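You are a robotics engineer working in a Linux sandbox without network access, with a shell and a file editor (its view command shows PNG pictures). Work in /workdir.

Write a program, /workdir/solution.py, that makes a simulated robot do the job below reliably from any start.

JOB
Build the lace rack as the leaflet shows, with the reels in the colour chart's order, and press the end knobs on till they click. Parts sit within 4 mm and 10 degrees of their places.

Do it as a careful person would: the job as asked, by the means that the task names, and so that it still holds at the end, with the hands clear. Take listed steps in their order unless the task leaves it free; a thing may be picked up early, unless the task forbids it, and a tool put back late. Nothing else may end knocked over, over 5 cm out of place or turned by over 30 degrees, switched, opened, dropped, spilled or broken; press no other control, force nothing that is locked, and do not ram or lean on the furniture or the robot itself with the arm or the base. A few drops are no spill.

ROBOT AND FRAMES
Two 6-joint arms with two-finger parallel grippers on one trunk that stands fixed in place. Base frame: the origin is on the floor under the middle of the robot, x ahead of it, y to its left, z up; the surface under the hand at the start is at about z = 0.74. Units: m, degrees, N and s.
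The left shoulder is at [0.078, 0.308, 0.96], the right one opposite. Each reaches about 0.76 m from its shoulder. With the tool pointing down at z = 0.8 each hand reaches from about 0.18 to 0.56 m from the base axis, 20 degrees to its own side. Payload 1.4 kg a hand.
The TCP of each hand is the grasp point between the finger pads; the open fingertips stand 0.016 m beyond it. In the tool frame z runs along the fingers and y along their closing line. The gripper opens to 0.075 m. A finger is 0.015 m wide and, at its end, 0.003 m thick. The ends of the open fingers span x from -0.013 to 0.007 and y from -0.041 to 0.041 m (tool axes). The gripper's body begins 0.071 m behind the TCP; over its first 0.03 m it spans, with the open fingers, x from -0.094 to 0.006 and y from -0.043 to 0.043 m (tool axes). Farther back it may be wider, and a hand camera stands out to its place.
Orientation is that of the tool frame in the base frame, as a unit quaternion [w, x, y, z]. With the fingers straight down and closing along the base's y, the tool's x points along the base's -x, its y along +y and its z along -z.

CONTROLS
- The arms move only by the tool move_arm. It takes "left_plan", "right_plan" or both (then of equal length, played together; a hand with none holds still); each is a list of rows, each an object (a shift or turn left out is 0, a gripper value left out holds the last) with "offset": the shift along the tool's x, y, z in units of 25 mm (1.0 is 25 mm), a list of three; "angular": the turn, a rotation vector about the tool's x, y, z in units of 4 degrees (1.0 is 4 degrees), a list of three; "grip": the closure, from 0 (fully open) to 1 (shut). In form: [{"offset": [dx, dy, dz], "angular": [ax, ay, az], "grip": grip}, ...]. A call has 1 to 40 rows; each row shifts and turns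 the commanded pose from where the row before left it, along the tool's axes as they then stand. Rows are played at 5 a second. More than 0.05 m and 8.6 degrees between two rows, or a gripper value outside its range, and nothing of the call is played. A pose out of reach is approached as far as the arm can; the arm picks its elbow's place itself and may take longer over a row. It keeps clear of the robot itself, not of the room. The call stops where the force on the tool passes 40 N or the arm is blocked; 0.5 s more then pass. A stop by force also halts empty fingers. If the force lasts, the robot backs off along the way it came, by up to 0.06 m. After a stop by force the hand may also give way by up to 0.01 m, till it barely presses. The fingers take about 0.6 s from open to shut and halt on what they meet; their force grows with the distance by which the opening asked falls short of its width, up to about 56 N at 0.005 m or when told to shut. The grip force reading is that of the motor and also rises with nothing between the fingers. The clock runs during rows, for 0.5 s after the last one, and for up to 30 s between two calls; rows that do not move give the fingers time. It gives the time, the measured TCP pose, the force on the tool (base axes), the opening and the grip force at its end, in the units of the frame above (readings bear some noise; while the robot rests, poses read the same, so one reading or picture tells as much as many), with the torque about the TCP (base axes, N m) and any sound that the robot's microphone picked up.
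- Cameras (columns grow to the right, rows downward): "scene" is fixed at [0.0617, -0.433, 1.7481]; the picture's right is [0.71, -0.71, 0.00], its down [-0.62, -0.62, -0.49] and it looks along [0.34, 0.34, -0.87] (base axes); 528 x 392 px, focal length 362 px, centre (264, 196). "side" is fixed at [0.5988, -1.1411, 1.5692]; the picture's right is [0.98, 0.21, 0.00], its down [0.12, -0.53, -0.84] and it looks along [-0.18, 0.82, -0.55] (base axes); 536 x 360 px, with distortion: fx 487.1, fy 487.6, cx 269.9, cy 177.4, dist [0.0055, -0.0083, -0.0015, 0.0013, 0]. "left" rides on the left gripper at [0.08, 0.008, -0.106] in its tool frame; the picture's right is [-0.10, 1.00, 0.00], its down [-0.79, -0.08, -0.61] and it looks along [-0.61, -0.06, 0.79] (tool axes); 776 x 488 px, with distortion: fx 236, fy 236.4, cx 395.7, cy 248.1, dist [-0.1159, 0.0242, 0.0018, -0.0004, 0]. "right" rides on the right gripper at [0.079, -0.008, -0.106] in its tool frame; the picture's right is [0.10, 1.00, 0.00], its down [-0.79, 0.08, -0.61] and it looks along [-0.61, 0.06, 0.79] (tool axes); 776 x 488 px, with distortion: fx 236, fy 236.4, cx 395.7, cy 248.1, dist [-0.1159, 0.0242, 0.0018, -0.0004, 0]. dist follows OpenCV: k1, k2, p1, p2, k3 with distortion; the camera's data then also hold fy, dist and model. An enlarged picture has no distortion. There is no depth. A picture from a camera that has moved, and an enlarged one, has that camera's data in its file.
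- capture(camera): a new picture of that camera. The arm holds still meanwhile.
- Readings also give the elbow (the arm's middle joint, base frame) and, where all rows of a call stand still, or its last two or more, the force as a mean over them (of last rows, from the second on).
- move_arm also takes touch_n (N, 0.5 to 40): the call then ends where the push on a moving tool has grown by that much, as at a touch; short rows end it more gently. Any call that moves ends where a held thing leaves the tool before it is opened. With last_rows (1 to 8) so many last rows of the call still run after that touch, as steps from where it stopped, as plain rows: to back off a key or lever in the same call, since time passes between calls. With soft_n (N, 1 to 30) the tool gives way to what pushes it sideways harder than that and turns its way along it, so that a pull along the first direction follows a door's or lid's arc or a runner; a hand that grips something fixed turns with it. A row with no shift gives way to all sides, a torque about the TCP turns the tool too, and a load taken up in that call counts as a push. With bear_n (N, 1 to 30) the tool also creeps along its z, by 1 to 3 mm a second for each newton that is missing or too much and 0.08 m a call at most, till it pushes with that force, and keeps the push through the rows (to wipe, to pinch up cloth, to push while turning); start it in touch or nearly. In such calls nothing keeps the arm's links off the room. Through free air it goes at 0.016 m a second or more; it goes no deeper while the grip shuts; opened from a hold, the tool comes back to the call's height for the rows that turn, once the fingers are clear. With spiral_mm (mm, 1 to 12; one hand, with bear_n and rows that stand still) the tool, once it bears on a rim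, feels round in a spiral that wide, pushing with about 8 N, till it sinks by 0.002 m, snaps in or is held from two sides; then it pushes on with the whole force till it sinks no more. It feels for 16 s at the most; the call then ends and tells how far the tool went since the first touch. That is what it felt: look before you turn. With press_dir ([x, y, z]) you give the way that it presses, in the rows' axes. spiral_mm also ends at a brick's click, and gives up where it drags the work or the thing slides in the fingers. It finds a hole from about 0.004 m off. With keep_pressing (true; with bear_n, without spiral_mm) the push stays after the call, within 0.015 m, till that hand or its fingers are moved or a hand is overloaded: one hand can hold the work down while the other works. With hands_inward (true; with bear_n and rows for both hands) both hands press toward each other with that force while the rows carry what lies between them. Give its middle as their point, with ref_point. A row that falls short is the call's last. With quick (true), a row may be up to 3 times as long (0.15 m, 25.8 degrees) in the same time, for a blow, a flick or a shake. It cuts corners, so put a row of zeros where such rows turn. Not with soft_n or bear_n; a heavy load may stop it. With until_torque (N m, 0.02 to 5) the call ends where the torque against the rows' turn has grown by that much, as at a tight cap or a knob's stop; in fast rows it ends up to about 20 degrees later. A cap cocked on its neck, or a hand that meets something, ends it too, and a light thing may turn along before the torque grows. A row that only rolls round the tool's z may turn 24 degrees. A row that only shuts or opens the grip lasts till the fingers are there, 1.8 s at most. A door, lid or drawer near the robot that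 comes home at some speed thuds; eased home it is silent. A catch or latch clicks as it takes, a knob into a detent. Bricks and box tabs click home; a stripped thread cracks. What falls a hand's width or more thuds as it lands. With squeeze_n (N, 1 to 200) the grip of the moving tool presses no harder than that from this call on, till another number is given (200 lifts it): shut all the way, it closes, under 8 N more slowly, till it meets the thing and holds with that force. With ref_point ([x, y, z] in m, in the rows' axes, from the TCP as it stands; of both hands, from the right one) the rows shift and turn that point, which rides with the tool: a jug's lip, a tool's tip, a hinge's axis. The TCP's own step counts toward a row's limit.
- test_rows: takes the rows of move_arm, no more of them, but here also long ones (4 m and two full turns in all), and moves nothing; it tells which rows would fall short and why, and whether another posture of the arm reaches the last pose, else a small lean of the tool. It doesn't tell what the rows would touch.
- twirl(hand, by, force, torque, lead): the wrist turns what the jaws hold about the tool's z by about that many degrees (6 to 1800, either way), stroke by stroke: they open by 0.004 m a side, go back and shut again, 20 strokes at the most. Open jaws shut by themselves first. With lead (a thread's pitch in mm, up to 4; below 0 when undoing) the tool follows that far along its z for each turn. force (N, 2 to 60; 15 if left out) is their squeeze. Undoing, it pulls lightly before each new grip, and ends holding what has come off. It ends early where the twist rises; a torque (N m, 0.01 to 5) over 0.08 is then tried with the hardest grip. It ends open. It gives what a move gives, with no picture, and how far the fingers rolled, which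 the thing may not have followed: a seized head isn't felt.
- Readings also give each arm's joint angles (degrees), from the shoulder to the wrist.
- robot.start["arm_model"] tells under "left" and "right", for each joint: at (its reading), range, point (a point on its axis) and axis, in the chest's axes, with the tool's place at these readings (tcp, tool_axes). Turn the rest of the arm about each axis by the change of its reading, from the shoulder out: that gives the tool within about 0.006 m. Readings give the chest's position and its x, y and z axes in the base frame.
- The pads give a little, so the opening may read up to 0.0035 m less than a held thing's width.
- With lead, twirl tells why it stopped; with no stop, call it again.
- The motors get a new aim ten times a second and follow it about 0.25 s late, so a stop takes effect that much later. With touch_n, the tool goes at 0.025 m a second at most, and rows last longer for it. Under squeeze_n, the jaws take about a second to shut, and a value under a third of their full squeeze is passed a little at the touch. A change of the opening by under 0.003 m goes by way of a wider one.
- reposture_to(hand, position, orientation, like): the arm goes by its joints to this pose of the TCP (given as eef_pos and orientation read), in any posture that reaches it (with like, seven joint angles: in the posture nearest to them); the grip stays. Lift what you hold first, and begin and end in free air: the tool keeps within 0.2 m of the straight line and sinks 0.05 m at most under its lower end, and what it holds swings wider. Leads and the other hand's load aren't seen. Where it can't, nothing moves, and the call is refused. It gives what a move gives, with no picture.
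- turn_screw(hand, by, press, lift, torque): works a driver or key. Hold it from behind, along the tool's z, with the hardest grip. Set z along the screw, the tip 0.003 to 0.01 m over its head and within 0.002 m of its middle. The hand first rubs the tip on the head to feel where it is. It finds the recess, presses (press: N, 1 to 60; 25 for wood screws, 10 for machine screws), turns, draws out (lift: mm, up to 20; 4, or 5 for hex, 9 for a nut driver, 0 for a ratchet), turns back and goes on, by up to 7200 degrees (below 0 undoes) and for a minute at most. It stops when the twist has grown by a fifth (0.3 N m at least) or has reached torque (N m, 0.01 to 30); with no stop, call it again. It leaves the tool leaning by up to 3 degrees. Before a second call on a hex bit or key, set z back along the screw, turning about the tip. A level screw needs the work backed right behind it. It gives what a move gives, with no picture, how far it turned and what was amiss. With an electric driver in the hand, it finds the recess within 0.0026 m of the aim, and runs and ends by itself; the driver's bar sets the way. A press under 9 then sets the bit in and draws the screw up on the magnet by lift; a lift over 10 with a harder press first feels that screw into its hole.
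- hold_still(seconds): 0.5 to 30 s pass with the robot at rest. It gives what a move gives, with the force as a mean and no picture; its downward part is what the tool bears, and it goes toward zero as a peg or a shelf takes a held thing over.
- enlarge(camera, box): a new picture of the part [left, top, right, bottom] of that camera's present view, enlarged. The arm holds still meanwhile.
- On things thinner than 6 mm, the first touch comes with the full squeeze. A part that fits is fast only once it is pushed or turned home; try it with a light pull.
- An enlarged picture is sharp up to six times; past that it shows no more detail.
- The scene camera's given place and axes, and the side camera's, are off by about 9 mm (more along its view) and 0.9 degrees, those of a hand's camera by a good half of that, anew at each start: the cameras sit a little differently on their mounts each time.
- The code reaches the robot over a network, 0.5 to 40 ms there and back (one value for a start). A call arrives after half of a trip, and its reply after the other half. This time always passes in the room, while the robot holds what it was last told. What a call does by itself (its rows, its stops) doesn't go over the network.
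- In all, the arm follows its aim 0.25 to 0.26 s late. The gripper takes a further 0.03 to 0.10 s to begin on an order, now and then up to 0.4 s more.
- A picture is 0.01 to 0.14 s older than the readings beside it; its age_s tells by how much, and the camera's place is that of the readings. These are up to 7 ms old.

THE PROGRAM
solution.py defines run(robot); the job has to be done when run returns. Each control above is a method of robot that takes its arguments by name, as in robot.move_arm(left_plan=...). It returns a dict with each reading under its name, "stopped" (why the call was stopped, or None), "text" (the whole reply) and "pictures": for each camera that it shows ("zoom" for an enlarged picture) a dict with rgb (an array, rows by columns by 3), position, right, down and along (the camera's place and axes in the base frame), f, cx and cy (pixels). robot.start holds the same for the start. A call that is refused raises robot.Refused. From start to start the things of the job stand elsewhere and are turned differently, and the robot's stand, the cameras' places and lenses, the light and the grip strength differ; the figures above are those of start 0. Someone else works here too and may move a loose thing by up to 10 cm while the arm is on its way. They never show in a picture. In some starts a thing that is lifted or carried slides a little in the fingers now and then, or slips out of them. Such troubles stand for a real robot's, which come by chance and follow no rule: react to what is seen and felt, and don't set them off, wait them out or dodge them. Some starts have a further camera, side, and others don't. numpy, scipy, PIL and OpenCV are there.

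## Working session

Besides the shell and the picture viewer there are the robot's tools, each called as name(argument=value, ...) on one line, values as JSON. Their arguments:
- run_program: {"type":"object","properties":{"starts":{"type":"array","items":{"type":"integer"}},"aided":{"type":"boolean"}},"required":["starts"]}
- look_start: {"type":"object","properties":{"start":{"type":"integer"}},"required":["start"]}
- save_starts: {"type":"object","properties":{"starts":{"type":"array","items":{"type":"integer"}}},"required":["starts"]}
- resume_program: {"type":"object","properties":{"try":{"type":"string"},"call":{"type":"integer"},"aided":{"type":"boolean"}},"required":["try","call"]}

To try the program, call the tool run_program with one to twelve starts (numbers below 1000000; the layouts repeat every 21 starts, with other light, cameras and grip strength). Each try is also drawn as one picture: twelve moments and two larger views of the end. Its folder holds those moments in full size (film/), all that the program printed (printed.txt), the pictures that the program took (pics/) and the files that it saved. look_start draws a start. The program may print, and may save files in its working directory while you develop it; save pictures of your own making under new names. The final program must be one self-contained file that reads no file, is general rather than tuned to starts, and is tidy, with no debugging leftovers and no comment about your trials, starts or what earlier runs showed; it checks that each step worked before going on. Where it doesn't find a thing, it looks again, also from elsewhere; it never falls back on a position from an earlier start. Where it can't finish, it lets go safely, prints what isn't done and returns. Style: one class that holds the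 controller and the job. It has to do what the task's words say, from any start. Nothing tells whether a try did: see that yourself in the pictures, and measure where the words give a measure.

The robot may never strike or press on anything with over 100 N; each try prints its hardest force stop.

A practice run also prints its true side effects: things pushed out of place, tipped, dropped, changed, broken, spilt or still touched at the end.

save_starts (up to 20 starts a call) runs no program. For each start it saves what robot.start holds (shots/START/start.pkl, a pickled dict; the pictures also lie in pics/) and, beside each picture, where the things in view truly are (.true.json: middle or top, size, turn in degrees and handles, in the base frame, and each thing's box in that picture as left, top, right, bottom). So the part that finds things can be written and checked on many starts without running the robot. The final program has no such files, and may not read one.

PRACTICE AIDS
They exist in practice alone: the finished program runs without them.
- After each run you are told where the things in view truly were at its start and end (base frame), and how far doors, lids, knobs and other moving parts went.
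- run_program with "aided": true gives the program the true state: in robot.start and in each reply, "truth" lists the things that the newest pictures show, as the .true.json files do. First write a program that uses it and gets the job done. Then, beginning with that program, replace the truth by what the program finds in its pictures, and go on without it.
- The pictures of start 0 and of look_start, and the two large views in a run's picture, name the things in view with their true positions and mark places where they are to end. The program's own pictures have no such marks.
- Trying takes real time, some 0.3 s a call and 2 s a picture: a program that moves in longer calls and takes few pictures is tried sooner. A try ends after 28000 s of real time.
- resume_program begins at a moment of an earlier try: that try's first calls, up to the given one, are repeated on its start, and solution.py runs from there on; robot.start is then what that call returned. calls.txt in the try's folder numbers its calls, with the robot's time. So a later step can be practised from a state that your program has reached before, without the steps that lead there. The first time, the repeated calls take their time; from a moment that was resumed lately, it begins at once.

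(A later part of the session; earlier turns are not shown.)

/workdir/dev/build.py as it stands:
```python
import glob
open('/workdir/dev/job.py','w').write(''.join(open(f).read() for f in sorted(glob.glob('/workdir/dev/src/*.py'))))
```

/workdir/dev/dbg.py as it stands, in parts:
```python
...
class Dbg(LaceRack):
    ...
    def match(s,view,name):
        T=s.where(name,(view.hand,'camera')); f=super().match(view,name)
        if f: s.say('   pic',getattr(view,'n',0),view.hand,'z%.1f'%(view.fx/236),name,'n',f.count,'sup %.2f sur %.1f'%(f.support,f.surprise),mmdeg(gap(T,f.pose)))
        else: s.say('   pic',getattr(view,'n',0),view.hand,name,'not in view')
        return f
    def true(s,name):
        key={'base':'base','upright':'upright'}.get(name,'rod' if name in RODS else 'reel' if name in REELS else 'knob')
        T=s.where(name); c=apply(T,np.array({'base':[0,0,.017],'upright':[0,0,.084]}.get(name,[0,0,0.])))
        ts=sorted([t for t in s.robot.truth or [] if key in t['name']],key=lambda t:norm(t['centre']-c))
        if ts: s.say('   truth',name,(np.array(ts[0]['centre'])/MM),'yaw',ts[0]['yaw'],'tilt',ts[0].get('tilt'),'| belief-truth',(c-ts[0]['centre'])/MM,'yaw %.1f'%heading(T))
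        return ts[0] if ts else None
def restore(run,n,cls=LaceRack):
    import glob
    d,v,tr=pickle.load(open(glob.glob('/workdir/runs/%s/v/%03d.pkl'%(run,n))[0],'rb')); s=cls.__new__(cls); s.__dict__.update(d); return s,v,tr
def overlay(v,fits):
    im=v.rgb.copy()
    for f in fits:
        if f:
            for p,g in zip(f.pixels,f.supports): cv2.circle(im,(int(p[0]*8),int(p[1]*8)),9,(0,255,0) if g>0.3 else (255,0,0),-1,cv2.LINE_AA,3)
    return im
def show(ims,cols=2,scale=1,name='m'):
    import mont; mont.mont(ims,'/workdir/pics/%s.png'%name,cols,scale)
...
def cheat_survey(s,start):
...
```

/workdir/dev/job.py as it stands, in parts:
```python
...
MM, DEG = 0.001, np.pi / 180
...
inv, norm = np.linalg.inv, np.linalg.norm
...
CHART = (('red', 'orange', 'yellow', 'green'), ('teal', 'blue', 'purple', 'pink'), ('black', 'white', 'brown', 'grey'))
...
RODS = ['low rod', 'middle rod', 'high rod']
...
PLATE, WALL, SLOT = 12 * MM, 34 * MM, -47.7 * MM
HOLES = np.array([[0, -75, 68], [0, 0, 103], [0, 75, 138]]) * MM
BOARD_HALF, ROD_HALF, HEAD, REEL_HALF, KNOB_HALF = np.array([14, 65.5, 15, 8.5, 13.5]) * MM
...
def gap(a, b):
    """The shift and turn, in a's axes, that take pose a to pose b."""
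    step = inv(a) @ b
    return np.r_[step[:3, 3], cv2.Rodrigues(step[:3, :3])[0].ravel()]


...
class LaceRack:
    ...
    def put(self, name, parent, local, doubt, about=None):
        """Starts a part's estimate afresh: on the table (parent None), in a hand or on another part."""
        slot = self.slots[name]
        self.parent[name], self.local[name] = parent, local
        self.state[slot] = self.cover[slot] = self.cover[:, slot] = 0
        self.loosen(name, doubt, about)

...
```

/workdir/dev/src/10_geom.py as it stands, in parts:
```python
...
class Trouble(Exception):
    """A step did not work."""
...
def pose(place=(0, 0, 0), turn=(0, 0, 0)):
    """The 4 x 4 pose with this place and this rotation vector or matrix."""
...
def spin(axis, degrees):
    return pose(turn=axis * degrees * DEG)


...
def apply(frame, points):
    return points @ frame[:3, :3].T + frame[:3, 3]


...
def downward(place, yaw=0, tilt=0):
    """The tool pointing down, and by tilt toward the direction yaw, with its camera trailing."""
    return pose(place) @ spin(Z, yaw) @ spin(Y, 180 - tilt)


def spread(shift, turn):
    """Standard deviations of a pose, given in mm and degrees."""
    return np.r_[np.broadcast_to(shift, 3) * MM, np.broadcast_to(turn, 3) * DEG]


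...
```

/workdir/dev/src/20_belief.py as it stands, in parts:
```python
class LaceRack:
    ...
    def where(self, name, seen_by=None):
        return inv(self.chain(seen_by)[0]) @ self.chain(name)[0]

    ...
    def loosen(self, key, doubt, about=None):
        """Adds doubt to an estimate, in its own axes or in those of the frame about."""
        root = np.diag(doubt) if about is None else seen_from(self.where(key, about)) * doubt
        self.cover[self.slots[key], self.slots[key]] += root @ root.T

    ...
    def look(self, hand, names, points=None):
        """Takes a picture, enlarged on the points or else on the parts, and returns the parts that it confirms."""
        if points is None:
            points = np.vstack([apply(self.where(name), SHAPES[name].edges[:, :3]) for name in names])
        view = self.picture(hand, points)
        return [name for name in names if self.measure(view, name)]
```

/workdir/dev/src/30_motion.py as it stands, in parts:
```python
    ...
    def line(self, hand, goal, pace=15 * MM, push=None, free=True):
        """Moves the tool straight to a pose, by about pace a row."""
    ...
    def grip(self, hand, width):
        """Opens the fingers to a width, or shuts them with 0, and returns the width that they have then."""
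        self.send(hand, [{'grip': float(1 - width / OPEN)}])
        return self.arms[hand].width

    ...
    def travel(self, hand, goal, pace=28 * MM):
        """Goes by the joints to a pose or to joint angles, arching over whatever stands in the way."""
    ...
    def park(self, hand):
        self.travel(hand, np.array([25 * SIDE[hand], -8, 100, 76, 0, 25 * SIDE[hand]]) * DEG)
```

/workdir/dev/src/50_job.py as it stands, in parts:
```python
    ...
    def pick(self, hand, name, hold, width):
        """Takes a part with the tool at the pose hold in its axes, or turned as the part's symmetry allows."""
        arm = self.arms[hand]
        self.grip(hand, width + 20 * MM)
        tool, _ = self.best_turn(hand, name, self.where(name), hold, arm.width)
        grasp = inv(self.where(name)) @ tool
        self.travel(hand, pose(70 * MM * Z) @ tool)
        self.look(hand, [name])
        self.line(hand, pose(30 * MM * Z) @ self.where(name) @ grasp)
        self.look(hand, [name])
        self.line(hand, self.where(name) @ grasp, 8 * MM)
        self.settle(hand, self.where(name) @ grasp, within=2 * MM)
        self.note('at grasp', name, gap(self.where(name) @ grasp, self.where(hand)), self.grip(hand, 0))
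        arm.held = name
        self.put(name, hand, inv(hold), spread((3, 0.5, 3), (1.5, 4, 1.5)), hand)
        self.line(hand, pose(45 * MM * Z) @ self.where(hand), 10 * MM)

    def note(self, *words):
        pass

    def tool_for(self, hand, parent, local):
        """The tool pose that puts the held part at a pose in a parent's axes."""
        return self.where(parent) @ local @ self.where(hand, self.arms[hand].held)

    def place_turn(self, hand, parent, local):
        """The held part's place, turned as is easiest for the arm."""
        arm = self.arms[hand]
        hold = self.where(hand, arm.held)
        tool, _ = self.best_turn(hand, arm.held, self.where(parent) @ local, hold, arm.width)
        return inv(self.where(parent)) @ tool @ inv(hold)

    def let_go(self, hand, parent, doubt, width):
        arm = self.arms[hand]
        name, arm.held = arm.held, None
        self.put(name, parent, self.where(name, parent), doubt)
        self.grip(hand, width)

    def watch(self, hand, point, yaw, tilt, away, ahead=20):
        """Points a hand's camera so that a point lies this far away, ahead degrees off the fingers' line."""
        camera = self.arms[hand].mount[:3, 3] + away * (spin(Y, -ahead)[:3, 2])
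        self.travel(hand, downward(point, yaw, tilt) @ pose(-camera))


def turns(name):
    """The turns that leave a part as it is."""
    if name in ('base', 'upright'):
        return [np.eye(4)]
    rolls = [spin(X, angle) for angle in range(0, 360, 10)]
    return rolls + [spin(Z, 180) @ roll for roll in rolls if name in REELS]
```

View /workdir/pics/m.png

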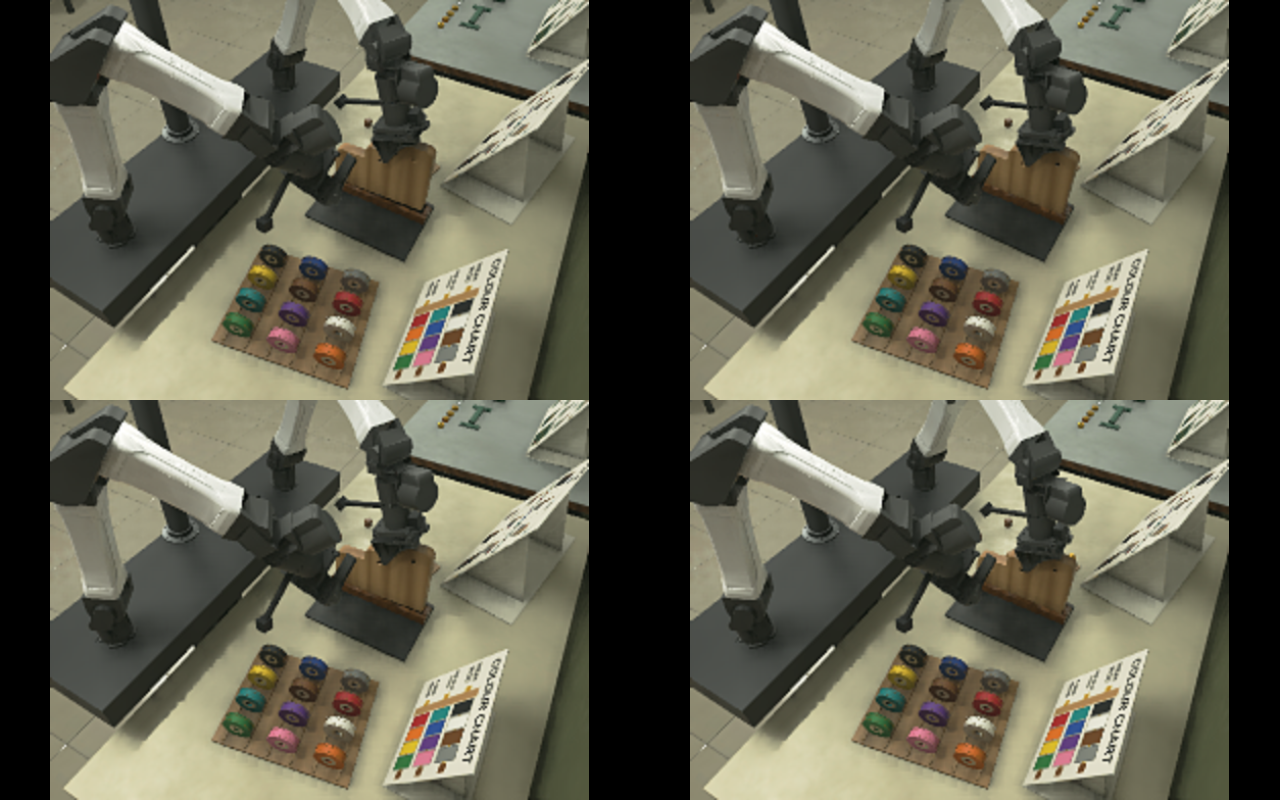

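```bash
cd /workdir
python3 - <<'E'
p='/workdir/dev/src/50_job.py'; s=open(p).read()
i=s.index("\n\ndef turns(name)")
s=s[:i]+'''
    def miss(self, name, parent, local, point=(0, 0, 0)):
        """How far a point of a part is from where the pose local would put it, in the parent's axes."""
        return apply(self.where(name, parent), np.array(point)) - apply(local, np.array(point))

    def lead_to(self, hand, parent, local, pace=8 * MM, free=True, push=None):
        """Moves the held part straight to a pose in a parent's axes."""
        return self.line(hand, self.tool_for(hand, parent, local), pace, push, free)

    def line_up(self, hand, parent, local, point, across, within):
        """Corrects until the held part's leading point is in line."""
        for _ in range(4):
            self.lead_to(hand, parent, local)
            miss = self.miss(self.arms[hand].held, parent, local, point)
            self.note('  line up', miss / MM)
            if norm(miss * across) < within:
                break

    # ------------------------------------------------------------ the steps

    def seat_upright(self):
        """Sets the low end's corner into the slot, draws it against the slot's end and lowers the rest."""
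        def at(along, height, lean):
            return pose((SLOT, along * MM, WALL + height * MM)) @ spin(X, lean)

        home, both = pose((SLOT, 0, PLATE)), ['base', 'upright']
        self.watch('right', apply(self.where('base'), home[:3, 3] + 20 * MM * Z), 75, 45, 0.36, 18)
        self.travel('left', self.tool_for('left', 'base', at(5, 30, 3)))
        for _ in range(4):
            for height in (16, 9.5):
                for hand in ('right', 'left'):
                    self.look(hand, both)
                self.line_up('left', 'base', at(5, height, 3), -0.1125 * Y, X, 0.8 * MM if height < 10 else 4 * MM)
            for step in (at(5, -2, 3), at(-6, -2, 3), at(-6, -9, -0.5), at(-2, -24, 0)):
                self.lead_to('left', 'base', step, 5 * MM, False)
                self.note('  by joints', gap(step, self.where('upright', 'base')))
            self.loosen('upright', spread(2, 3), 'left')
            if self.look('right', both) == both and self.miss('upright', 'base', home)[2] < 5 * MM:
                break
            self.note('MISSED SLOT', gap(home, self.where('upright', 'base')))
            self.lead_to('left', 'base', at(5, 22, 3))
        else:
            raise Trouble('the upright does not go into the slot')
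        self.lead_to('left', 'base', home, free=False, push=np.r_[-15 * Z, 0, 0, 0])
        self.line('left', self.where('left'), free=False)
        self.let_go('left', 'base', spread(1, 1), 50 * MM)
        self.put('upright', 'base', home, spread(0.4, 0.3))
        self.line('left', pose(80 * MM * Z) @ self.where('left'))
        if 'upright' not in self.look('right', both):
            raise Trouble('the upright is not in its place')

    def fit_rod(self, level, name):
        """Starts a rod in its hole, lets go and pushes it home by its head."""
        def at(depth):
            return pose(HOLES[level] + (depth * MM - BOARD_HALF - ROD_HALF) * X) @ turn

        def behind_head(short):
            return self.where('upright') @ downward(HOLES[level] - (short * MM + 6 * MM + BOARD_HALF + HEAD) * X + 6 * MM * Z, 180, -5)

        turn = np.eye(4)
        turn = inv(at(0)) @ self.place_turn('left', 'upright', at(0))
        self.watch('right', apply(self.where('upright'), HOLES[level] - 0.04 * X), 60, 30, 0.36, 18)
        self.travel('left', self.tool_for('left', 'upright', at(-40)))
        parts = ['upright', 'base', name]
        for _ in range(4):
            self.look('left', parts)
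            self.note('tip', self.miss(name, 'upright', at(0), ROD_HALF * X) / MM)
            self.look('right', parts)
            self.note('tip', self.miss(name, 'upright', at(0), ROD_HALF * X) / MM)
            self.true(name)
            self.lead_to('left', 'upright', at(-10))
            self.look('left', parts)
            self.line_up('left', 'upright', at(-4), ROD_HALF * X, Y + Z, 1.2 * MM)
            self.lead_to('left', 'upright', at(16), 4 * MM, False)
            self.note('by joints', self.miss(name, 'upright', at(0), ROD_HALF * X) / MM)
            self.loosen(name, spread(1, 1), 'left')
            self.look('left', parts)
            self.note('seen', self.miss(name, 'upright', at(0), ROD_HALF * X) / MM)
            self.true(name)
            if self.miss(name, 'upright', at(0), ROD_HALF * X)[0] > 7 * MM:
                break
            self.note('MISSED HOLE')
            self.lead_to('left', 'upright', at(-40))
        else:
            raise Trouble('the rod does not go into its hole')
        self.lead_to('left', 'upright', at(36), 6 * MM, False)
        self.note('by joints', self.miss(name, 'upright', at(0), ROD_HALF * X) / MM)
        self.let_go('left', 'upright', spread(1, 1), 36 * MM)
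        self.line('left', pose(30 * MM * Z) @ self.where('left'))
        self.line('left', pose(30 * MM * Z) @ behind_head(95))
        self.grip('left', 4 * MM)
        self.line('left', behind_head(95))
        self.look('left', parts)
        self.true(name)
        for short in (50, 20, -5):
            reply = self.line('left', behind_head(short), 8 * MM, free=False)
            self.note('pushed', short, gap(behind_head(short), self.where('left')), reply['left_force'])
        reply = self.line('left', behind_head(0), push=np.r_[10 * self.where('upright')[:3, 0], 0, 0, 0], free=False)
        self.note('pressed', gap(behind_head(0), self.where('left')), reply['left_force'])
        self.line('left', pose(20 * MM * Z) @ behind_head(40), free=False)
        self.put(name, 'upright', at(116), spread((3, 0.4, 0.4), (0.1, 1, 1)))
        self.grip('left', 50 * MM)
        self.look('left', parts)
        self.note('home', self.miss(name, 'upright', at(116)) / MM)
        self.true(name)

    def thread_reel(self, level, name):
        """Threads a reel on a rod, as far as the fingers allow."""
        def at(depth):
            return pose((ROD_HALF + REEL_HALF - depth * MM) * X) @ turn

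        rod, turn, count = RODS[level], np.eye(4), CHART[level].index(name)
        turn = inv(at(20)) @ self.place_turn('right', rod, at(20))
        self.travel('right', self.tool_for('right', rod, at(-25)))
        parts = ['upright', 'base', rod, name]
        for _ in range(4):
            self.look('right', parts)
            self.note('bore', self.miss(name, rod, at(0)) / MM)
            self.lead_to('right', rod, at(-10))
            self.look('right', [rod, name])
            self.note('bore', self.miss(name, rod, at(0)) / MM)
            self.true(name)
            self.line_up('right', rod, at(-4), (0, 0, 0), Y + Z, 1.5 * MM)
            self.lead_to('right', rod, at(18), 5 * MM, False)
            self.note('by joints', self.miss(name, rod, at(0)) / MM)
            self.loosen(name, spread(1, 1), 'right')
            self.look('right', [rod, name])
            self.note('seen', self.miss(name, rod, at(0)) / MM)
            if self.miss(name, rod, at(0))[0] < -10 * MM:
                break
            self.note('MISSED ROD')
            self.lead_to('right', rod, at(-25))
        else:
            raise Trouble('the reel does not go on its rod')
        depth = 88 - 18 * count - 9
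        reply = self.lead_to('right', rod, at(depth), 8 * MM, False)
        self.note('by joints', self.miss(name, rod, at(depth)) / MM, reply['right_force'])
        self.let_go('right', rod, spread(2, 3), 25 * MM)
        self.line('right', self.where('right') @ pose(-30 * MM * Z))
        self.look('right', [rod] + list(CHART[level][:count + 1]))
        for reel in CHART[level][:count + 1]:
            self.true(reel)
'''+s[i:]
s=s.replace("self.grip(hand, width + 20 * MM)","self.grip(hand, max(width + 20 * MM, 26 * MM))")
open(p,'w').write(s)
E
python3 dev/build.py
cat > solution.py <<'E'
import sys; sys.path.insert(0,'/workdir/dev')
from dbg import *
def run(robot):
    s=Dbg(robot); cheat_survey(s,3)
    s.pick('left','upright',downward(np.array([0,10,121])*MM,90,15),0.028); s.look('left',['upright']); s.seat_upright(); s.true('upright')
    for i in(0,1,2):
        s.pick('left',RODS[i],downward(np.array([13,0,9])*MM,180,-20),0.004); s.look('left',[RODS[i]]); s.fit_rod(i,RODS[i])
    s.park('left')
    for n in CHART[0]:
        s.pick('right',n,downward(np.array([0,0,26])*MM,90,0)@pose(3*MM*X),0.017); s.look('right',[n]); s.true(n); s.thread_reel(0,n)
E
```

```text
(no output)
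```

run_program(starts=[3,24,45], aided=true)

```text
start 3: the program ran to its end; ended at 295 s after 239 calls; force stops 0; side effects: none; picture: runs/018_start3/film.png
truly, at the start (base frame, m): rack base middle [0.43, 0.093, 0.757], turned -91.0 degrees; stepped upright middle [0.413, 0.52, 0.824], turned -96.0 degrees; brass rod middle [0.372, 0.302, 0.764], turned -15.0 degrees; lace reel middle [0.502, -0.168, 0.776], turned 0.0 degrees; lace reel middle [0.523, -0.276, 0.776], turned 0.0 degrees; lace reel middle [0.325, -0.201, 0.776], turned 0.0 degrees; lace reel middle [0.346, -0.309, 0.776], turned 0.0 degrees; brass rod middle [0.427, 0.288, 0.764], turned 166.0 degrees; lace reel middle [0.336, -0.255, 0.776], turned 0.0 degrees; lace reel middle [0.404, -0.131, 0.776], turned 0.0 degrees; lace reel middle [0.424, -0.239, 0.776], turned 0.0 degrees; lace reel middle [0.434, -0.293, 0.776], turned 0.0 degrees; brass rod middle [0.479, 0.274, 0.764], turned -15.0 degrees; lace reel middle [0.315, -0.147, 0.776], turned 0.0 degrees; lace reel middle [0.513, -0.222, 0.776], turned 0.0 degrees; lace reel middle [0.414, -0.185, 0.776], turned 0.0 degrees
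truly, at the end (base frame, m): rack base middle [0.43, 0.093, 0.757], turned -91.0 degrees; stepped upright middle [0.43, 0.141, 0.836], turned -91.0 degrees; brass rod middle [0.354, 0.182, 0.818], turned -8.0 degrees; lace reel middle [0.356, 0.102, 0.78], turned -4.0 degrees; lace reel middle [0.322, 0.083, 0.78], turned 1.0 degrees; lace reel middle [0.361, 0.066, 0.78], turned 2.0 degrees; lace reel middle [0.358, 0.047, 0.781], turned 2.0 degrees; brass rod middle [0.43, 0.136, 0.855], turned -8.0 degrees; lace reel middle [0.336, -0.255, 0.776], turned -77.0 degrees; lace reel middle [0.404, -0.131, 0.776], turned -77.0 degrees; lace reel middle [0.424, -0.239, 0.776], turned -77.0 degrees; lace reel middle [0.434, -0.293, 0.776], turned -77.0 degrees; brass rod middle [0.504, 0.107, 0.889], turned -1.0 degrees; lace reel middle [0.315, -0.147, 0.776], turned -77.0 degrees; lace reel middle [0.513, -0.222, 0.776], turned -77.0 degrees; lace reel middle [0.414, -0.185, 0.776], turned -77.0 degrees

start 24: the program ran to its end; ended at 312 s after 247 calls; force stops 0; side effects: lr red is still touched; picture: runs/018_start24/film.png
truly, at the start (base frame, m): rack base middle [0.43, 0.093, 0.757], turned -91.0 degrees; stepped upright middle [0.413, 0.52, 0.824], turned -96.0 degrees; brass rod middle [0.372, 0.302, 0.764], turned -15.0 degrees; lace reel middle [0.502, -0.168, 0.776], turned 0.0 degrees; lace reel middle [0.523, -0.276, 0.776], turned 0.0 degrees; lace reel middle [0.325, -0.201, 0.776], turned 0.0 degrees; lace reel middle [0.346, -0.309, 0.776], turned 0.0 degrees; brass rod middle [0.427, 0.288, 0.764], turned 166.0 degrees; lace reel middle [0.336, -0.255, 0.776], turned 0.0 degrees; lace reel middle [0.404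, -0.131, 0.776], turned 0.0 degrees; lace reel middle [0.424, -0.239, 0.776], turned 0.0 degrees; lace reel middle [0.434, -0.293, 0.776], turned 0.0 degrees; brass rod middle [0.479, 0.274, 0.764], turned -15.0 degrees; lace reel middle [0.315, -0.147, 0.776], turned 0.0 degrees; lace reel middle [0.513, -0.222, 0.776], turned 0.0 degrees; lace reel middle [0.414, -0.185, 0.776], turned 0.0 degrees
truly, at the end (base frame, m): rack base middle [0.432, 0.083, 0.757], turned -89.0 degrees; stepped upright middle [0.431, 0.134, 0.837], turned -89.0 degrees; brass rod middle [0.357, 0.172, 0.817], turned -19.0 degrees; lace reel middle [0.166, 0.091, 0.769], turned -1.0 degrees; lace reel middle [0.362, 0.089, 0.78], turned -89.0 degrees; lace reel middle [0.357, 0.069, 0.781], turned 1.0 degrees; lace reel middle [0.361, 0.046, 0.781], turned -1.0 degrees; brass rod middle [0.431, 0.158, 0.853], turned -163.0 degrees; lace reel middle [0.336, -0.255, 0.776], turned -74.0 degrees; lace reel middle [0.404, -0.131, 0.776], turned -74.0 degrees; lace reel middle [0.424, -0.239, 0.776], turned -74.0 degrees; lace reel middle [0.434, -0.293, 0.776], turned -74.0 degrees; brass rod middle [0.506, 0.147, 0.89], turned -17.0 degrees; lace reel middle [0.315, -0.147, 0.776], turned -74.0 degrees; lace reel middle [0.513, -0.222, 0.776], turned -74.0 degrees; lace reel middle [0.414, -0.185, 0.776], turned -74.0 degrees

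start 45: the program crashed; ended at 303 s after 242 calls; force stops 0; side effects: lr green is still touched; picture: runs/018_start45/film.png
truly, at the start (base frame, m): rack base middle [0.43, 0.093, 0.757], turned -91.0 degrees; stepped upright middle [0.413, 0.52, 0.824], turned -96.0 degrees; brass rod middle [0.372, 0.302, 0.764], turned -15.0 degrees; lace reel middle [0.502, -0.168, 0.776], turned 0.0 degrees; lace reel middle [0.523, -0.276, 0.776], turned 0.0 degrees; lace reel middle [0.325, -0.201, 0.776], turned 0.0 degrees; lace reel middle [0.346, -0.309, 0.776], turned 0.0 degrees; brass rod middle [0.427, 0.288, 0.764], turned 166.0 degrees; lace reel middle [0.336, -0.255, 0.776], turned 0.0 degrees; lace reel middle [0.404, -0.131, 0.776], turned 0.0 degrees; lace reel middle [0.424, -0.239, 0.776], turned 0.0 degrees; lace reel middle [0.434, -0.293, 0.776], turned 0.0 degrees; brass rod middle [0.479, 0.274, 0.764], turned -15.0 degrees; lace reel middle [0.315, -0.147, 0.776], turned 0.0 degrees; lace reel middle [0.513, -0.222, 0.776], turned 0.0 degrees; lace reel middle [0.414, -0.185, 0.776], turned 0.0 degrees
truly, at the end (base frame, m): rack base middle [0.432, 0.086, 0.757], turned -90.0 degrees; stepped upright middle [0.431, 0.137, 0.837], turned -90.0 degrees; brass rod middle [0.357, 0.179, 0.817], turned -18.0 degrees; lace reel middle [0.363, 0.096, 0.78], turned -91.0 degrees; lace reel middle [0.361, 0.077, 0.78], turned -1.0 degrees; lace reel middle [0.382, 0.0, 0.761], turned 86.0 degrees; lace reel middle [0.367, 0.011, 0.86], turned 1.0 degrees; brass rod middle [0.431, 0.14, 0.855], turned -161.0 degrees; lace reel middle [0.336, -0.255, 0.776], turned -76.0 degrees; lace reel middle [0.404, -0.131, 0.776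], turned -76.0 degrees; lace reel middle [0.424, -0.239, 0.776], turned -76.0 degrees; lace reel middle [0.434, -0.293, 0.776], turned -76.0 degrees; brass rod middle [0.506, 0.14, 0.89], turned -17.0 degrees; lace reel middle [0.315, -0.147, 0.776], turned -76.0 degrees; lace reel middle [0.513, -0.222, 0.776], turned -76.0 degrees; lace reel middle [0.414, -0.185, 0.776], turned -76.0 degrees
Traceback (most recent call last):
  File "solution.py", line 10, in run
    s.pick('right',n,downward(np.array([0,0,26])*MM,90,0)@pose(3*MM*X),0.017); s.look('right',[n]); s.true(n); s.thread_reel(0,n)
                                                                                                               ~~~~~~~~~~~~~^^^^^
  File "/workdir/dev/job.py", line 887, in thread_reel
    self.lead_to('right', rod, at(-10))
    ~~~~~~~~~~~~^^^^^^^^^^^^^^^^^^^^^^^
  File "/workdir/dev/job.py", line 776, in lead_to
    return self.line(hand, self.tool_for(hand, parent, local), pace, push, free)
           ~~~~~~~~~^^^^^^^^^^^^^^^^^^^^^^^^^^^^^^^^^^^^^^^^^^^^^^^^^^^^^^^^^^^^
  File "/workdir/dev/job.py", line 658, in line
    raise Trouble('the %s hand cannot reach' % hand)
job.Trouble: the right hand cannot reach
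```

```bash
cd /workdir; cut -c1-150 runs/018_start3/trace.txt | grep -v '  pic ' | head -90
```

```text
   38  29 at grasp upright [ 0.1 -0.8  0.1 -0.  -0.2  0.2] 0.0280
   50  36   line up [-0.8 -0.1  1.5]
   52  39   line up [-0.8 -0.4  0.3]
   53  40   by joints [ 1.6 -0.6  0.9  0.1 -0.1  0.1]
   54  41   by joints [ 1.5  5.5  0.8  0.8 -0.1  0.4]
   56  42   by joints [ 0.5  5.4  1.7  0.9 -0.1  0.1]
   57  43   by joints [-0.5  1.8  3.3  0.3 -0.1  0.2]
   62  49    truth upright [430. 141. 836.] yaw -91.0 tilt 0 | belief-truth [ 0.4 -0.9 -0.1] yaw -90.7
   72  56 at grasp low rod [-0.2 -0.3  0.5 -0.1 -0.  -0.2] 0.0071
   78  61 tip [-41.   -0.   -0.8]
   78  62 tip [-41.1  -0.1   0.4]
   78  62    truth low rod [356. 262. 823.] yaw -7.0 tilt 88 | belief-truth [ 1.2 -0.5 -2. ] yaw -90.8
   81  65   line up [-0.  -1.1 -0.9]
   82  66   line up [-0.1 -0.5 -0.8]
   84  67 by joints [14.1  0.  -3. ]
   84  68 seen [14.2 -0.  -3.5]
   84  68    truth low rod [355. 207. 820.] yaw -5.0 tilt 89 | belief-truth [ 1.3 -0.9 -2. ] yaw -90.7
   86  69 by joints [33.6  0.8 -3.4]
   92  75    truth low rod [354. 188. 818.] yaw -10.0 tilt 87 | belief-truth [ 2.1 -1.3 -0.8] yaw -90.4
   94  76 pushed 50 [-12.9  -2.   -0.    0.5  -2.5  -1.1] [2.1, 5.5, 2.1]
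   96  77 pushed 20 [-39.7  -3.4  -1.3   0.5  -8.6  -2.3] [-2.6, 14.4, 7.2]
   99  78 pushed -5 [-61.8  -4.9  -1.9   0.9 -13.9  -3.6] [-2.0, 19.2, 8.0]
  101  79 pressed [-52.9  -5.3  -2.    1.1 -13.1  -2.6] [2.7, 21.6, 10.4]
  103  82 home [-1.9  0.3  0. ]
  103  82    truth low rod [355. 133. 820.] yaw -9.0 tilt 88 | belief-truth [  0.4 -26.9   0.4] yaw -90.6
  110  89 at grasp middle rod [-0.1  1.2  1.1 -0.3  0.2 -0. ] 0.0070
  116  94 tip [-40.6   0.5   0.4]
  116  95 tip [-40.7   0.7   1.7]
  116  95    truth middle rod [430. 260. 857.] yaw -16.0 tilt 86 | belief-truth [ 2.7 -0.4 -2.4] yaw -90.6
  119  98   line up [0.9 1.1 0.6]
  120  99   line up [-1.1  0.2  0.9]
  122 100 by joints [ 7.1  1.7 -3.2]
  122 101 seen [ 6.7  1.5 -3.2]
  122 101    truth middle rod [431. 213. 857.] yaw 1.0 tilt 90 | belief-truth [ 0.7 -0.8 -2.6] yaw -89.6
  122 101 MISSED HOLE
  124 103 tip [-37.3  -1.7  -0.5]
  124 104 tip [-37.6  -1.6   1.4]
  124 104    truth middle rod [430. 257. 859.] yaw -7.0 tilt 88 | belief-truth [ 1.3 -0.3 -1.9] yaw -91.4
  127 107   line up [0.1 0.1 0.1]
  129 108 by joints [14.3  0.3 -2.8]
  129 109 seen [14.4  0.4 -3.4]
  129 109    truth middle rod [430. 205. 854.] yaw -5.0 tilt 89 | belief-truth [ 1.9 -0.3 -1.3] yaw -90.7
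  131 110 by joints [33.5  0.6 -2.8]
  137 116    truth middle rod [430. 186. 853.] yaw -10.0 tilt 87 | belief-truth [ 1.2 -0.5 -0.3] yaw -90.7
  139 117 pushed 50 [-26.   -1.3  -1.9   0.7  -4.8  -1.5] [-2.2, 8.3, 2.0]
  141 118 pushed 20 [-50.3  -5.4  -6.9   0.9  -9.   -3.3] [-0.8, 13.9, 5.1]
  144 119 pushed -5 [-71.7  -5.8  -8.5   1.  -13.9  -4.3] [-1.7, 18.3, 7.6]
  146 120 pressed [-63.   -5.9  -8.1   1.1 -13.6  -3.3] [-1.6, 25.1, 7.1]
  149 123 home [0. 0. 0.]
  149 123    truth middle rod [430. 136. 855.] yaw -8.0 tilt 88 | belief-truth [  0.1 -32.9   0.4] yaw -90.8
  156 130 at grasp high rod [-0.8  0.3  0.2 -0.  -0.1 -0.1] 0.0070
  162 135 tip [-40.3   0.2   0.6]
  162 136 tip [-40.7  -0.2   4.1]
  162 136    truth high rod [505. 260. 895.] yaw -3.0 tilt 89 | belief-truth [ 2.3 -1.7 -0.8] yaw -91.0
  165 139   line up [0.5 0.1 1.8]
  166 140   line up [-0.  -0.9 -2.1]
  167 141   line up [ 0.7 -1.4 -1.7]
  168 142   line up [-0.4 -0.1  0.3]
  170 143 by joints [14.3  0.8 -1.8]
  170 144 seen [14.3  0.8 -2.5]
  170 144    truth high rod [505. 205. 890.] yaw 0.0 tilt 90 | belief-truth [ 1.9 -1.7 -1.5] yaw -90.5
  172 145 by joints [33.4  1.9 -1.5]
  178 151    truth high rod [505. 185. 888.] yaw -9.0 tilt 87 | belief-truth [1.7 0.1 1. ] yaw -90.2
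  180 152 pushed 50 [-22.9  -1.4  -4.7   0.7  -3.9  -1.4] [6.1, 5.1, 2.8]
  182 153 pushed 20 [-0.1 -3.7 -3.1  0.7 -0.4 -0.2] [-6.1, 0.9, -0.4]
  184 154 pushed -5 [-4.2 -2.7 -2.4  0.4 -0.3 -0.5] [3.0, 0.3, 1.9]
  185 155 pressed [ 5.  -2.5 -2.7  0.9  0.5  0.3] [1.3, 6.6, 0.6]
  187 158 home [-3.   0.3 -0.1]
  187 158    truth high rod [504. 107. 889.] yaw -1.0 tilt 90 | belief-truth [ 1.4 -2.3  1.3] yaw -90.6
  200 166 at grasp red [ 0.6 -1.1  0.8 -0.   0.3  0.3] 0.0176
  202 168    truth red [ 501. -171.  821.] yaw 140.0 tilt 91 | belief-truth [-2.4 -0.8  3.2] yaw -78.1
  208 170 bore [27.6  0.3 -1.3]
  210 172 bore [ 8.4 -0.4  0.6]
  210 172    truth red [359.  23. 818.] yaw 6.0 tilt 93 | belief-truth [-4.9  0.7  3.1] yaw -90.3
  211 173   line up [-0.5 -0.4  0.1]
  212 174 by joints [-18.1  -0.7  -0.4]
  212 175 seen [-18.3  -2.   -4.7]
  215 176 by joints [ 9.3 -1.5 -1.6] [-4.8, -13.0, -1.2]
  218 179    truth red [358.  98. 781.] yaw -1.0 tilt 90 | belief-truth [-4.2  4.1 38.5] yaw -90.3
  228 186 at grasp orange [ 1.1  0.3 -0.6  0.3  0.2 -0. ] 0.0174
  229 188    truth orange [ 522. -278.  819.] yaw 129.0 tilt 90 | belief-truth [-1.6  1.1  3.4] yaw -79.8
  236 190 bore [28.8  0.8 -6.4]
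  237 192 bore [ 9.1 -0.7  0.5]
  237 192    truth orange [358.  23. 821.] yaw -6.0 tilt 88 | belief-truth [-4.   0.5  3.4] yaw -90.4
  238 193   line up [ 1.  -0.6 -0.8]
  240 194 by joints [-18.8  -0.3   0.8]
  240 195 seen [-18.7  -0.3   0.7]
  242 196 by joints [-0.8 -0.4  0.7] [-4.6, -10.5, -0.9]
  245 199    truth red [356. 108. 781.] yaw -33.0 tilt 69 | belief-truth [-2.2 -5.7 38.6] yaw -90.3
  245 199    truth orange [356. 108. 781.] yaw -33.0 tilt 69 | belief-truth [ -1.1 -13.6  41.2] yaw -90.2
```

```bash
cd /workdir/dev; grep -n 'pic .* \(red\|low rod\) ' ../runs/018_start3/trace.txt | cut -c1-130 | head -24
```

```text
38:   68  52    pic 22 left z2.7 low rod n 84 sup 0.63 sur 1.7 [ 1.  -1.6 -3.1 -0.1 -0.2  0.6]
39:   69  54    pic 23 left z2.3 low rod n 66 sup 0.66 sur 0.4 [ 0.3  0.2 -0.3 -0.   0.   0. ]
41:   74  58    pic 24 left z1.9 low rod n 26 sup 0.86 sur 0.4 [-0.3  0.   0.6  0.   1.7  0. ]
44:   78  61    pic 25 left z1.0 low rod n 26 sup 0.74 sur 0.6 [ 0.2  0.1 -0.2  0.   0.2  0. ]
48:   78  62    pic 26 right z1.6 low rod n 35 sup 0.49 sur 0.6 [-0.2 -0.   1.  -0.  -0.3 -0. ]
53:   80  64    pic 27 left z1.0 low rod n 26 sup 0.73 sur 1.8 [-0.6  0.1 -0.1  0.   0.   0. ]
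59:   84  68    pic 28 left z1.0 low rod n 10 sup 0.77 sur 0.2 [ 0.   0.1  0.1  0.  -0.   0. ]
65:   92  75    pic 29 left z1.0 low rod n 62 sup 0.68 sur 1.3 [ 0.1 -0.6 -1.3  0.1 -0.7 -0.1]
73:  103  82    pic 30 left z1.0 low rod n 31 sup 0.47 sur 1.4 [-1.9  0.7  0.2 -0.1  0.1  0.2]
174:  196 162    pic 53 right z4.7 red n 78 sup 0.71 sur 1.2 [-1.5  0.6  1.5  0.   0.2 -0. ]
175:  198 164    pic 54 right z4.8 red n 78 sup 0.68 sur 1.3 [-1.   0.7 -0.6  0.   0.3 -0.1]
177:  202 168    pic 55 right z4.5 red n 52 sup 0.45 sur 2.2 [ 0.2 -1.8  4.6 -0.7 -1.2  1.7]
181:  208 170    pic 56 right z1.0 low rod n 46 sup 0.27 sur 0.5 [0.2 0.  0.  0.  0.5 0. ]
182:  208 170    pic 56 right z1.0 red n 52 sup 0.57 sur 1.2 [ 0.  -0.4 -0.  -0.1  0.2 -0.1]
184:  210 172    pic 57 right z3.0 low rod n 43 sup 0.18 sur 1.6 [ 0.3 -1.  -1.6 -0.  -0.2  0. ]
185:  210 172    pic 57 right z3.0 red n 52 sup 0.42 sur 0.6 [0.1 0.  0.1 0.  0.  0. ]
190:  212 175    pic 58 right z3.5 low rod n 25 sup 0.60 sur 2.8 [-0.2  0.9  1.7  0.  -2.4  0.1]
191:  212 175    pic 58 right z3.5 red n 50 sup 0.41 sur 0.5 [-0.  -0.1  0.5 -0.   0.2  0.2]
194:  218 179    pic 59 right z3.9 low rod n 49 sup 0.11 sur 0.6 [-0.1 -0.2  0.1  0.  -0.2  0.1]
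195:  218 179    pic 59 right z3.9 red n 71 sup 0.35 sur 1.7 [ 2.  -2.5 -2.9 -0.1  0.4 -0.4]
204:  236 190    pic 63 right z1.0 low rod n 32 sup 0.11 sur 0.4 [ 0.2  0.   0.1 -0.  -0.   0.1]
207:  237 192    pic 64 right z3.0 low rod n 26 sup 0.18 sur 1.2 [ 0.3 -0.6 -1.2 -0.  -0.   0. ]
213:  240 195    pic 65 right z3.5 low rod n 13 sup 0.18 sur 0.9 [-0.  -0.7 -0.9 -0.   0.1 -0. ]
217:  245 199    pic 66 right z3.9 low rod n 44 sup 0.17 sur 0.7 [-0.8 -0.3 -0.5 -0.   0.1  0. ]
```

```bash
cd /workdir/dev; python3 - <<'E'
from dbg import *
ims=[]
for n,names in((23,['low rod']),(24,['low rod']),(27,['low rod','upright']),(26,['low rod','upright']),(54,['red']),(55,['red'])):
    s,v,_=restore('018_start3',n,Off); ims.append(overlay(v,[s.match(v,k) for k in names]))
show(ims,2,0.9)
E
```

```text
   pic 23 left z2.3 low rod n 66 sup 0.66 sur 0.4 [ 0.3  0.2 -0.3 -0.   0.   0. ]
   pic 24 left z1.9 low rod n 26 sup 0.86 sur 0.4 [-0.3  0.   0.6  0.   1.7  0. ]
   pic 27 left z1.0 low rod n 26 sup 0.72 sur 1.8 [-0.6  0.1 -0.1  0.   0.   0. ]
   pic 27 left z1.0 upright n 87 sup 0.79 sur 1.2 [ 0.9 -0.2  0.5 -0.3 -0.  -0. ]
   pic 26 right z1.6 low rod n 27 sup 0.37 sur 0.7 [ 0.4  1.2  1.1  0.1  1.3 -0.1]
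   pic 26 right z1.6 upright n 129 sup 0.71 sur 2.0 [-2.6 -0.1  2.8 -0.1  0.5 -0.3]
   pic 54 right z4.8 red n 78 sup 0.68 sur 1.3 [-1.   0.7 -0.6  0.   0.3 -0.1]
   pic 55 right z4.5 red n 52 sup 0.45 sur 2.2 [ 0.2 -1.8  4.6 -0.7 -1.2  1.7]
```

View /workdir/pics/m.png

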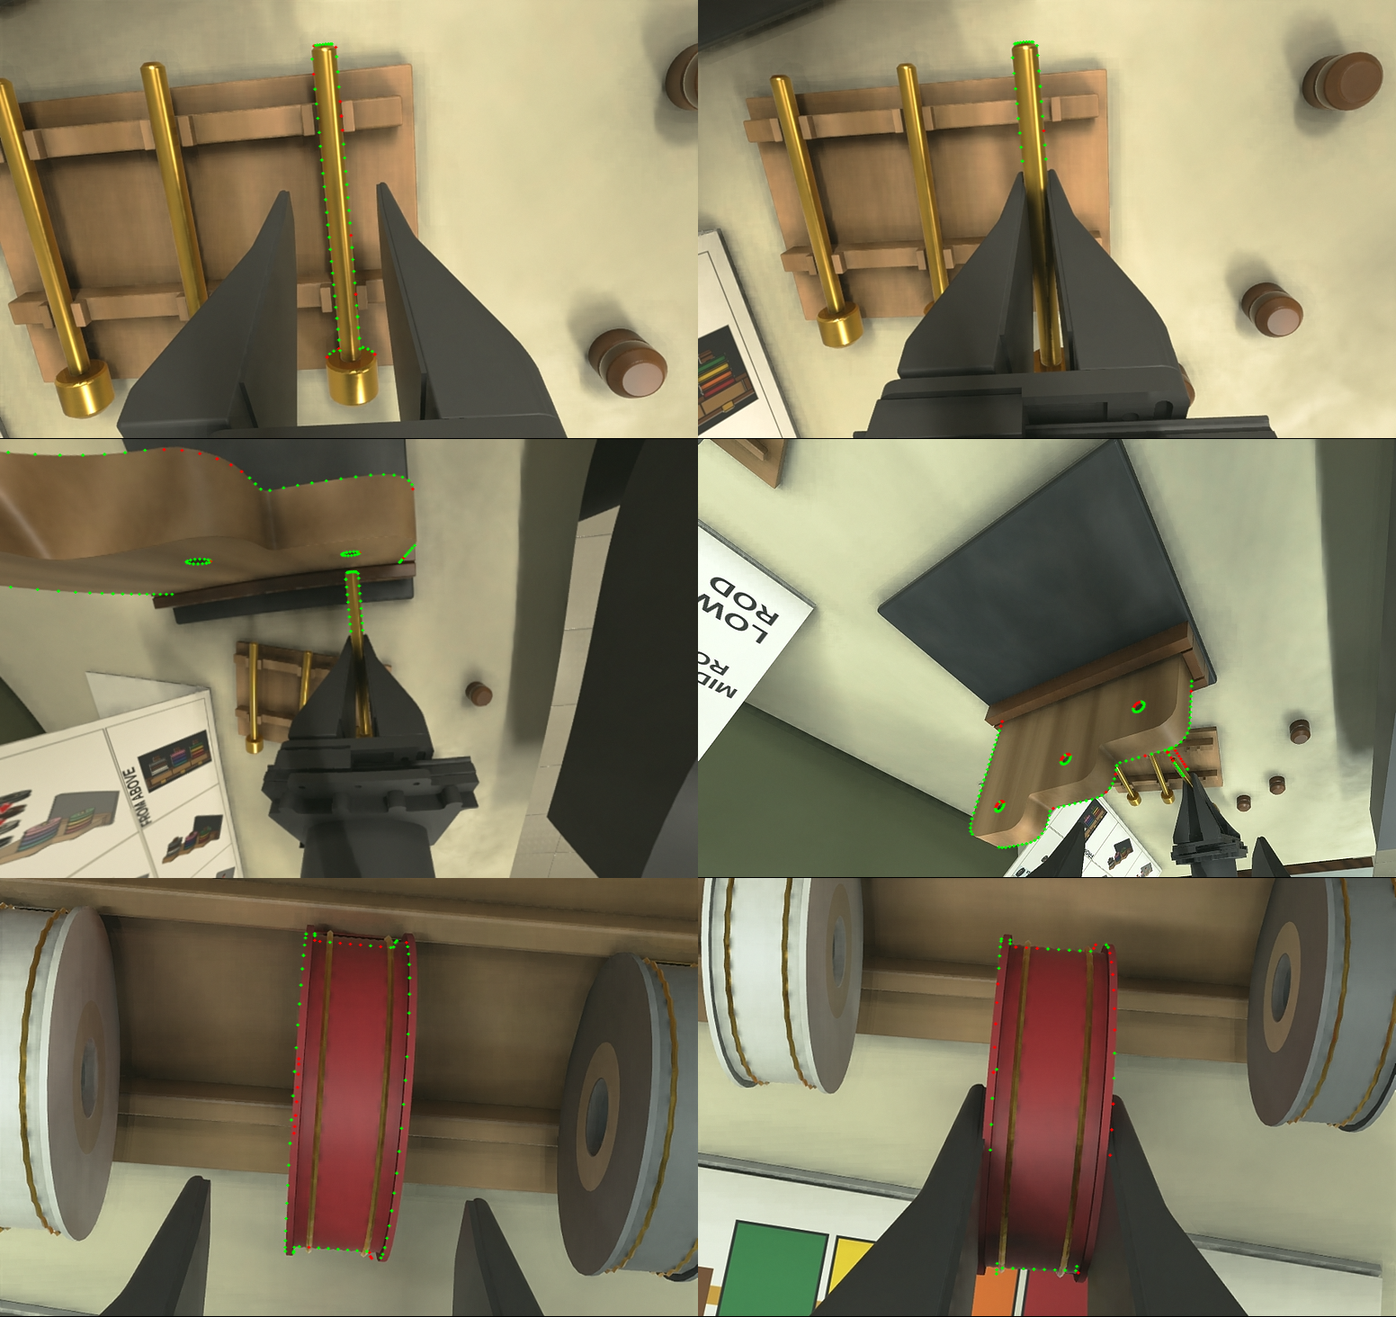

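```bash
cd /workdir/dev; python3 - <<'E'
from dbg import *
s,v,tr=restore('018_start3',54,Off)
im=v.rgb; a=cv2.resize(im[40:140,320:480],None,fx=4,fy=4,interpolation=cv2.INTER_CUBIC); b=cv2.resize(im[350:450,300:460],None,fx=4,fy=4,interpolation=cv2.INTER_CUBIC)
print(v.fx,v.cx,v.cy)
s,v,tr=restore('018_start3',23,Off); im=v.rgb; c=cv2.resize(im[365:465,320:480],None,fx=4,fy=4,interpolation=cv2.INTER_CUBIC); d=cv2.resize(im[350:450,616:776],None,fx=4,fy=4,interpolation=cv2.INTER_CUBIC)
show([a,b,c,d],2,1)
E
```

```text
1141.6 399.0 444.3
```

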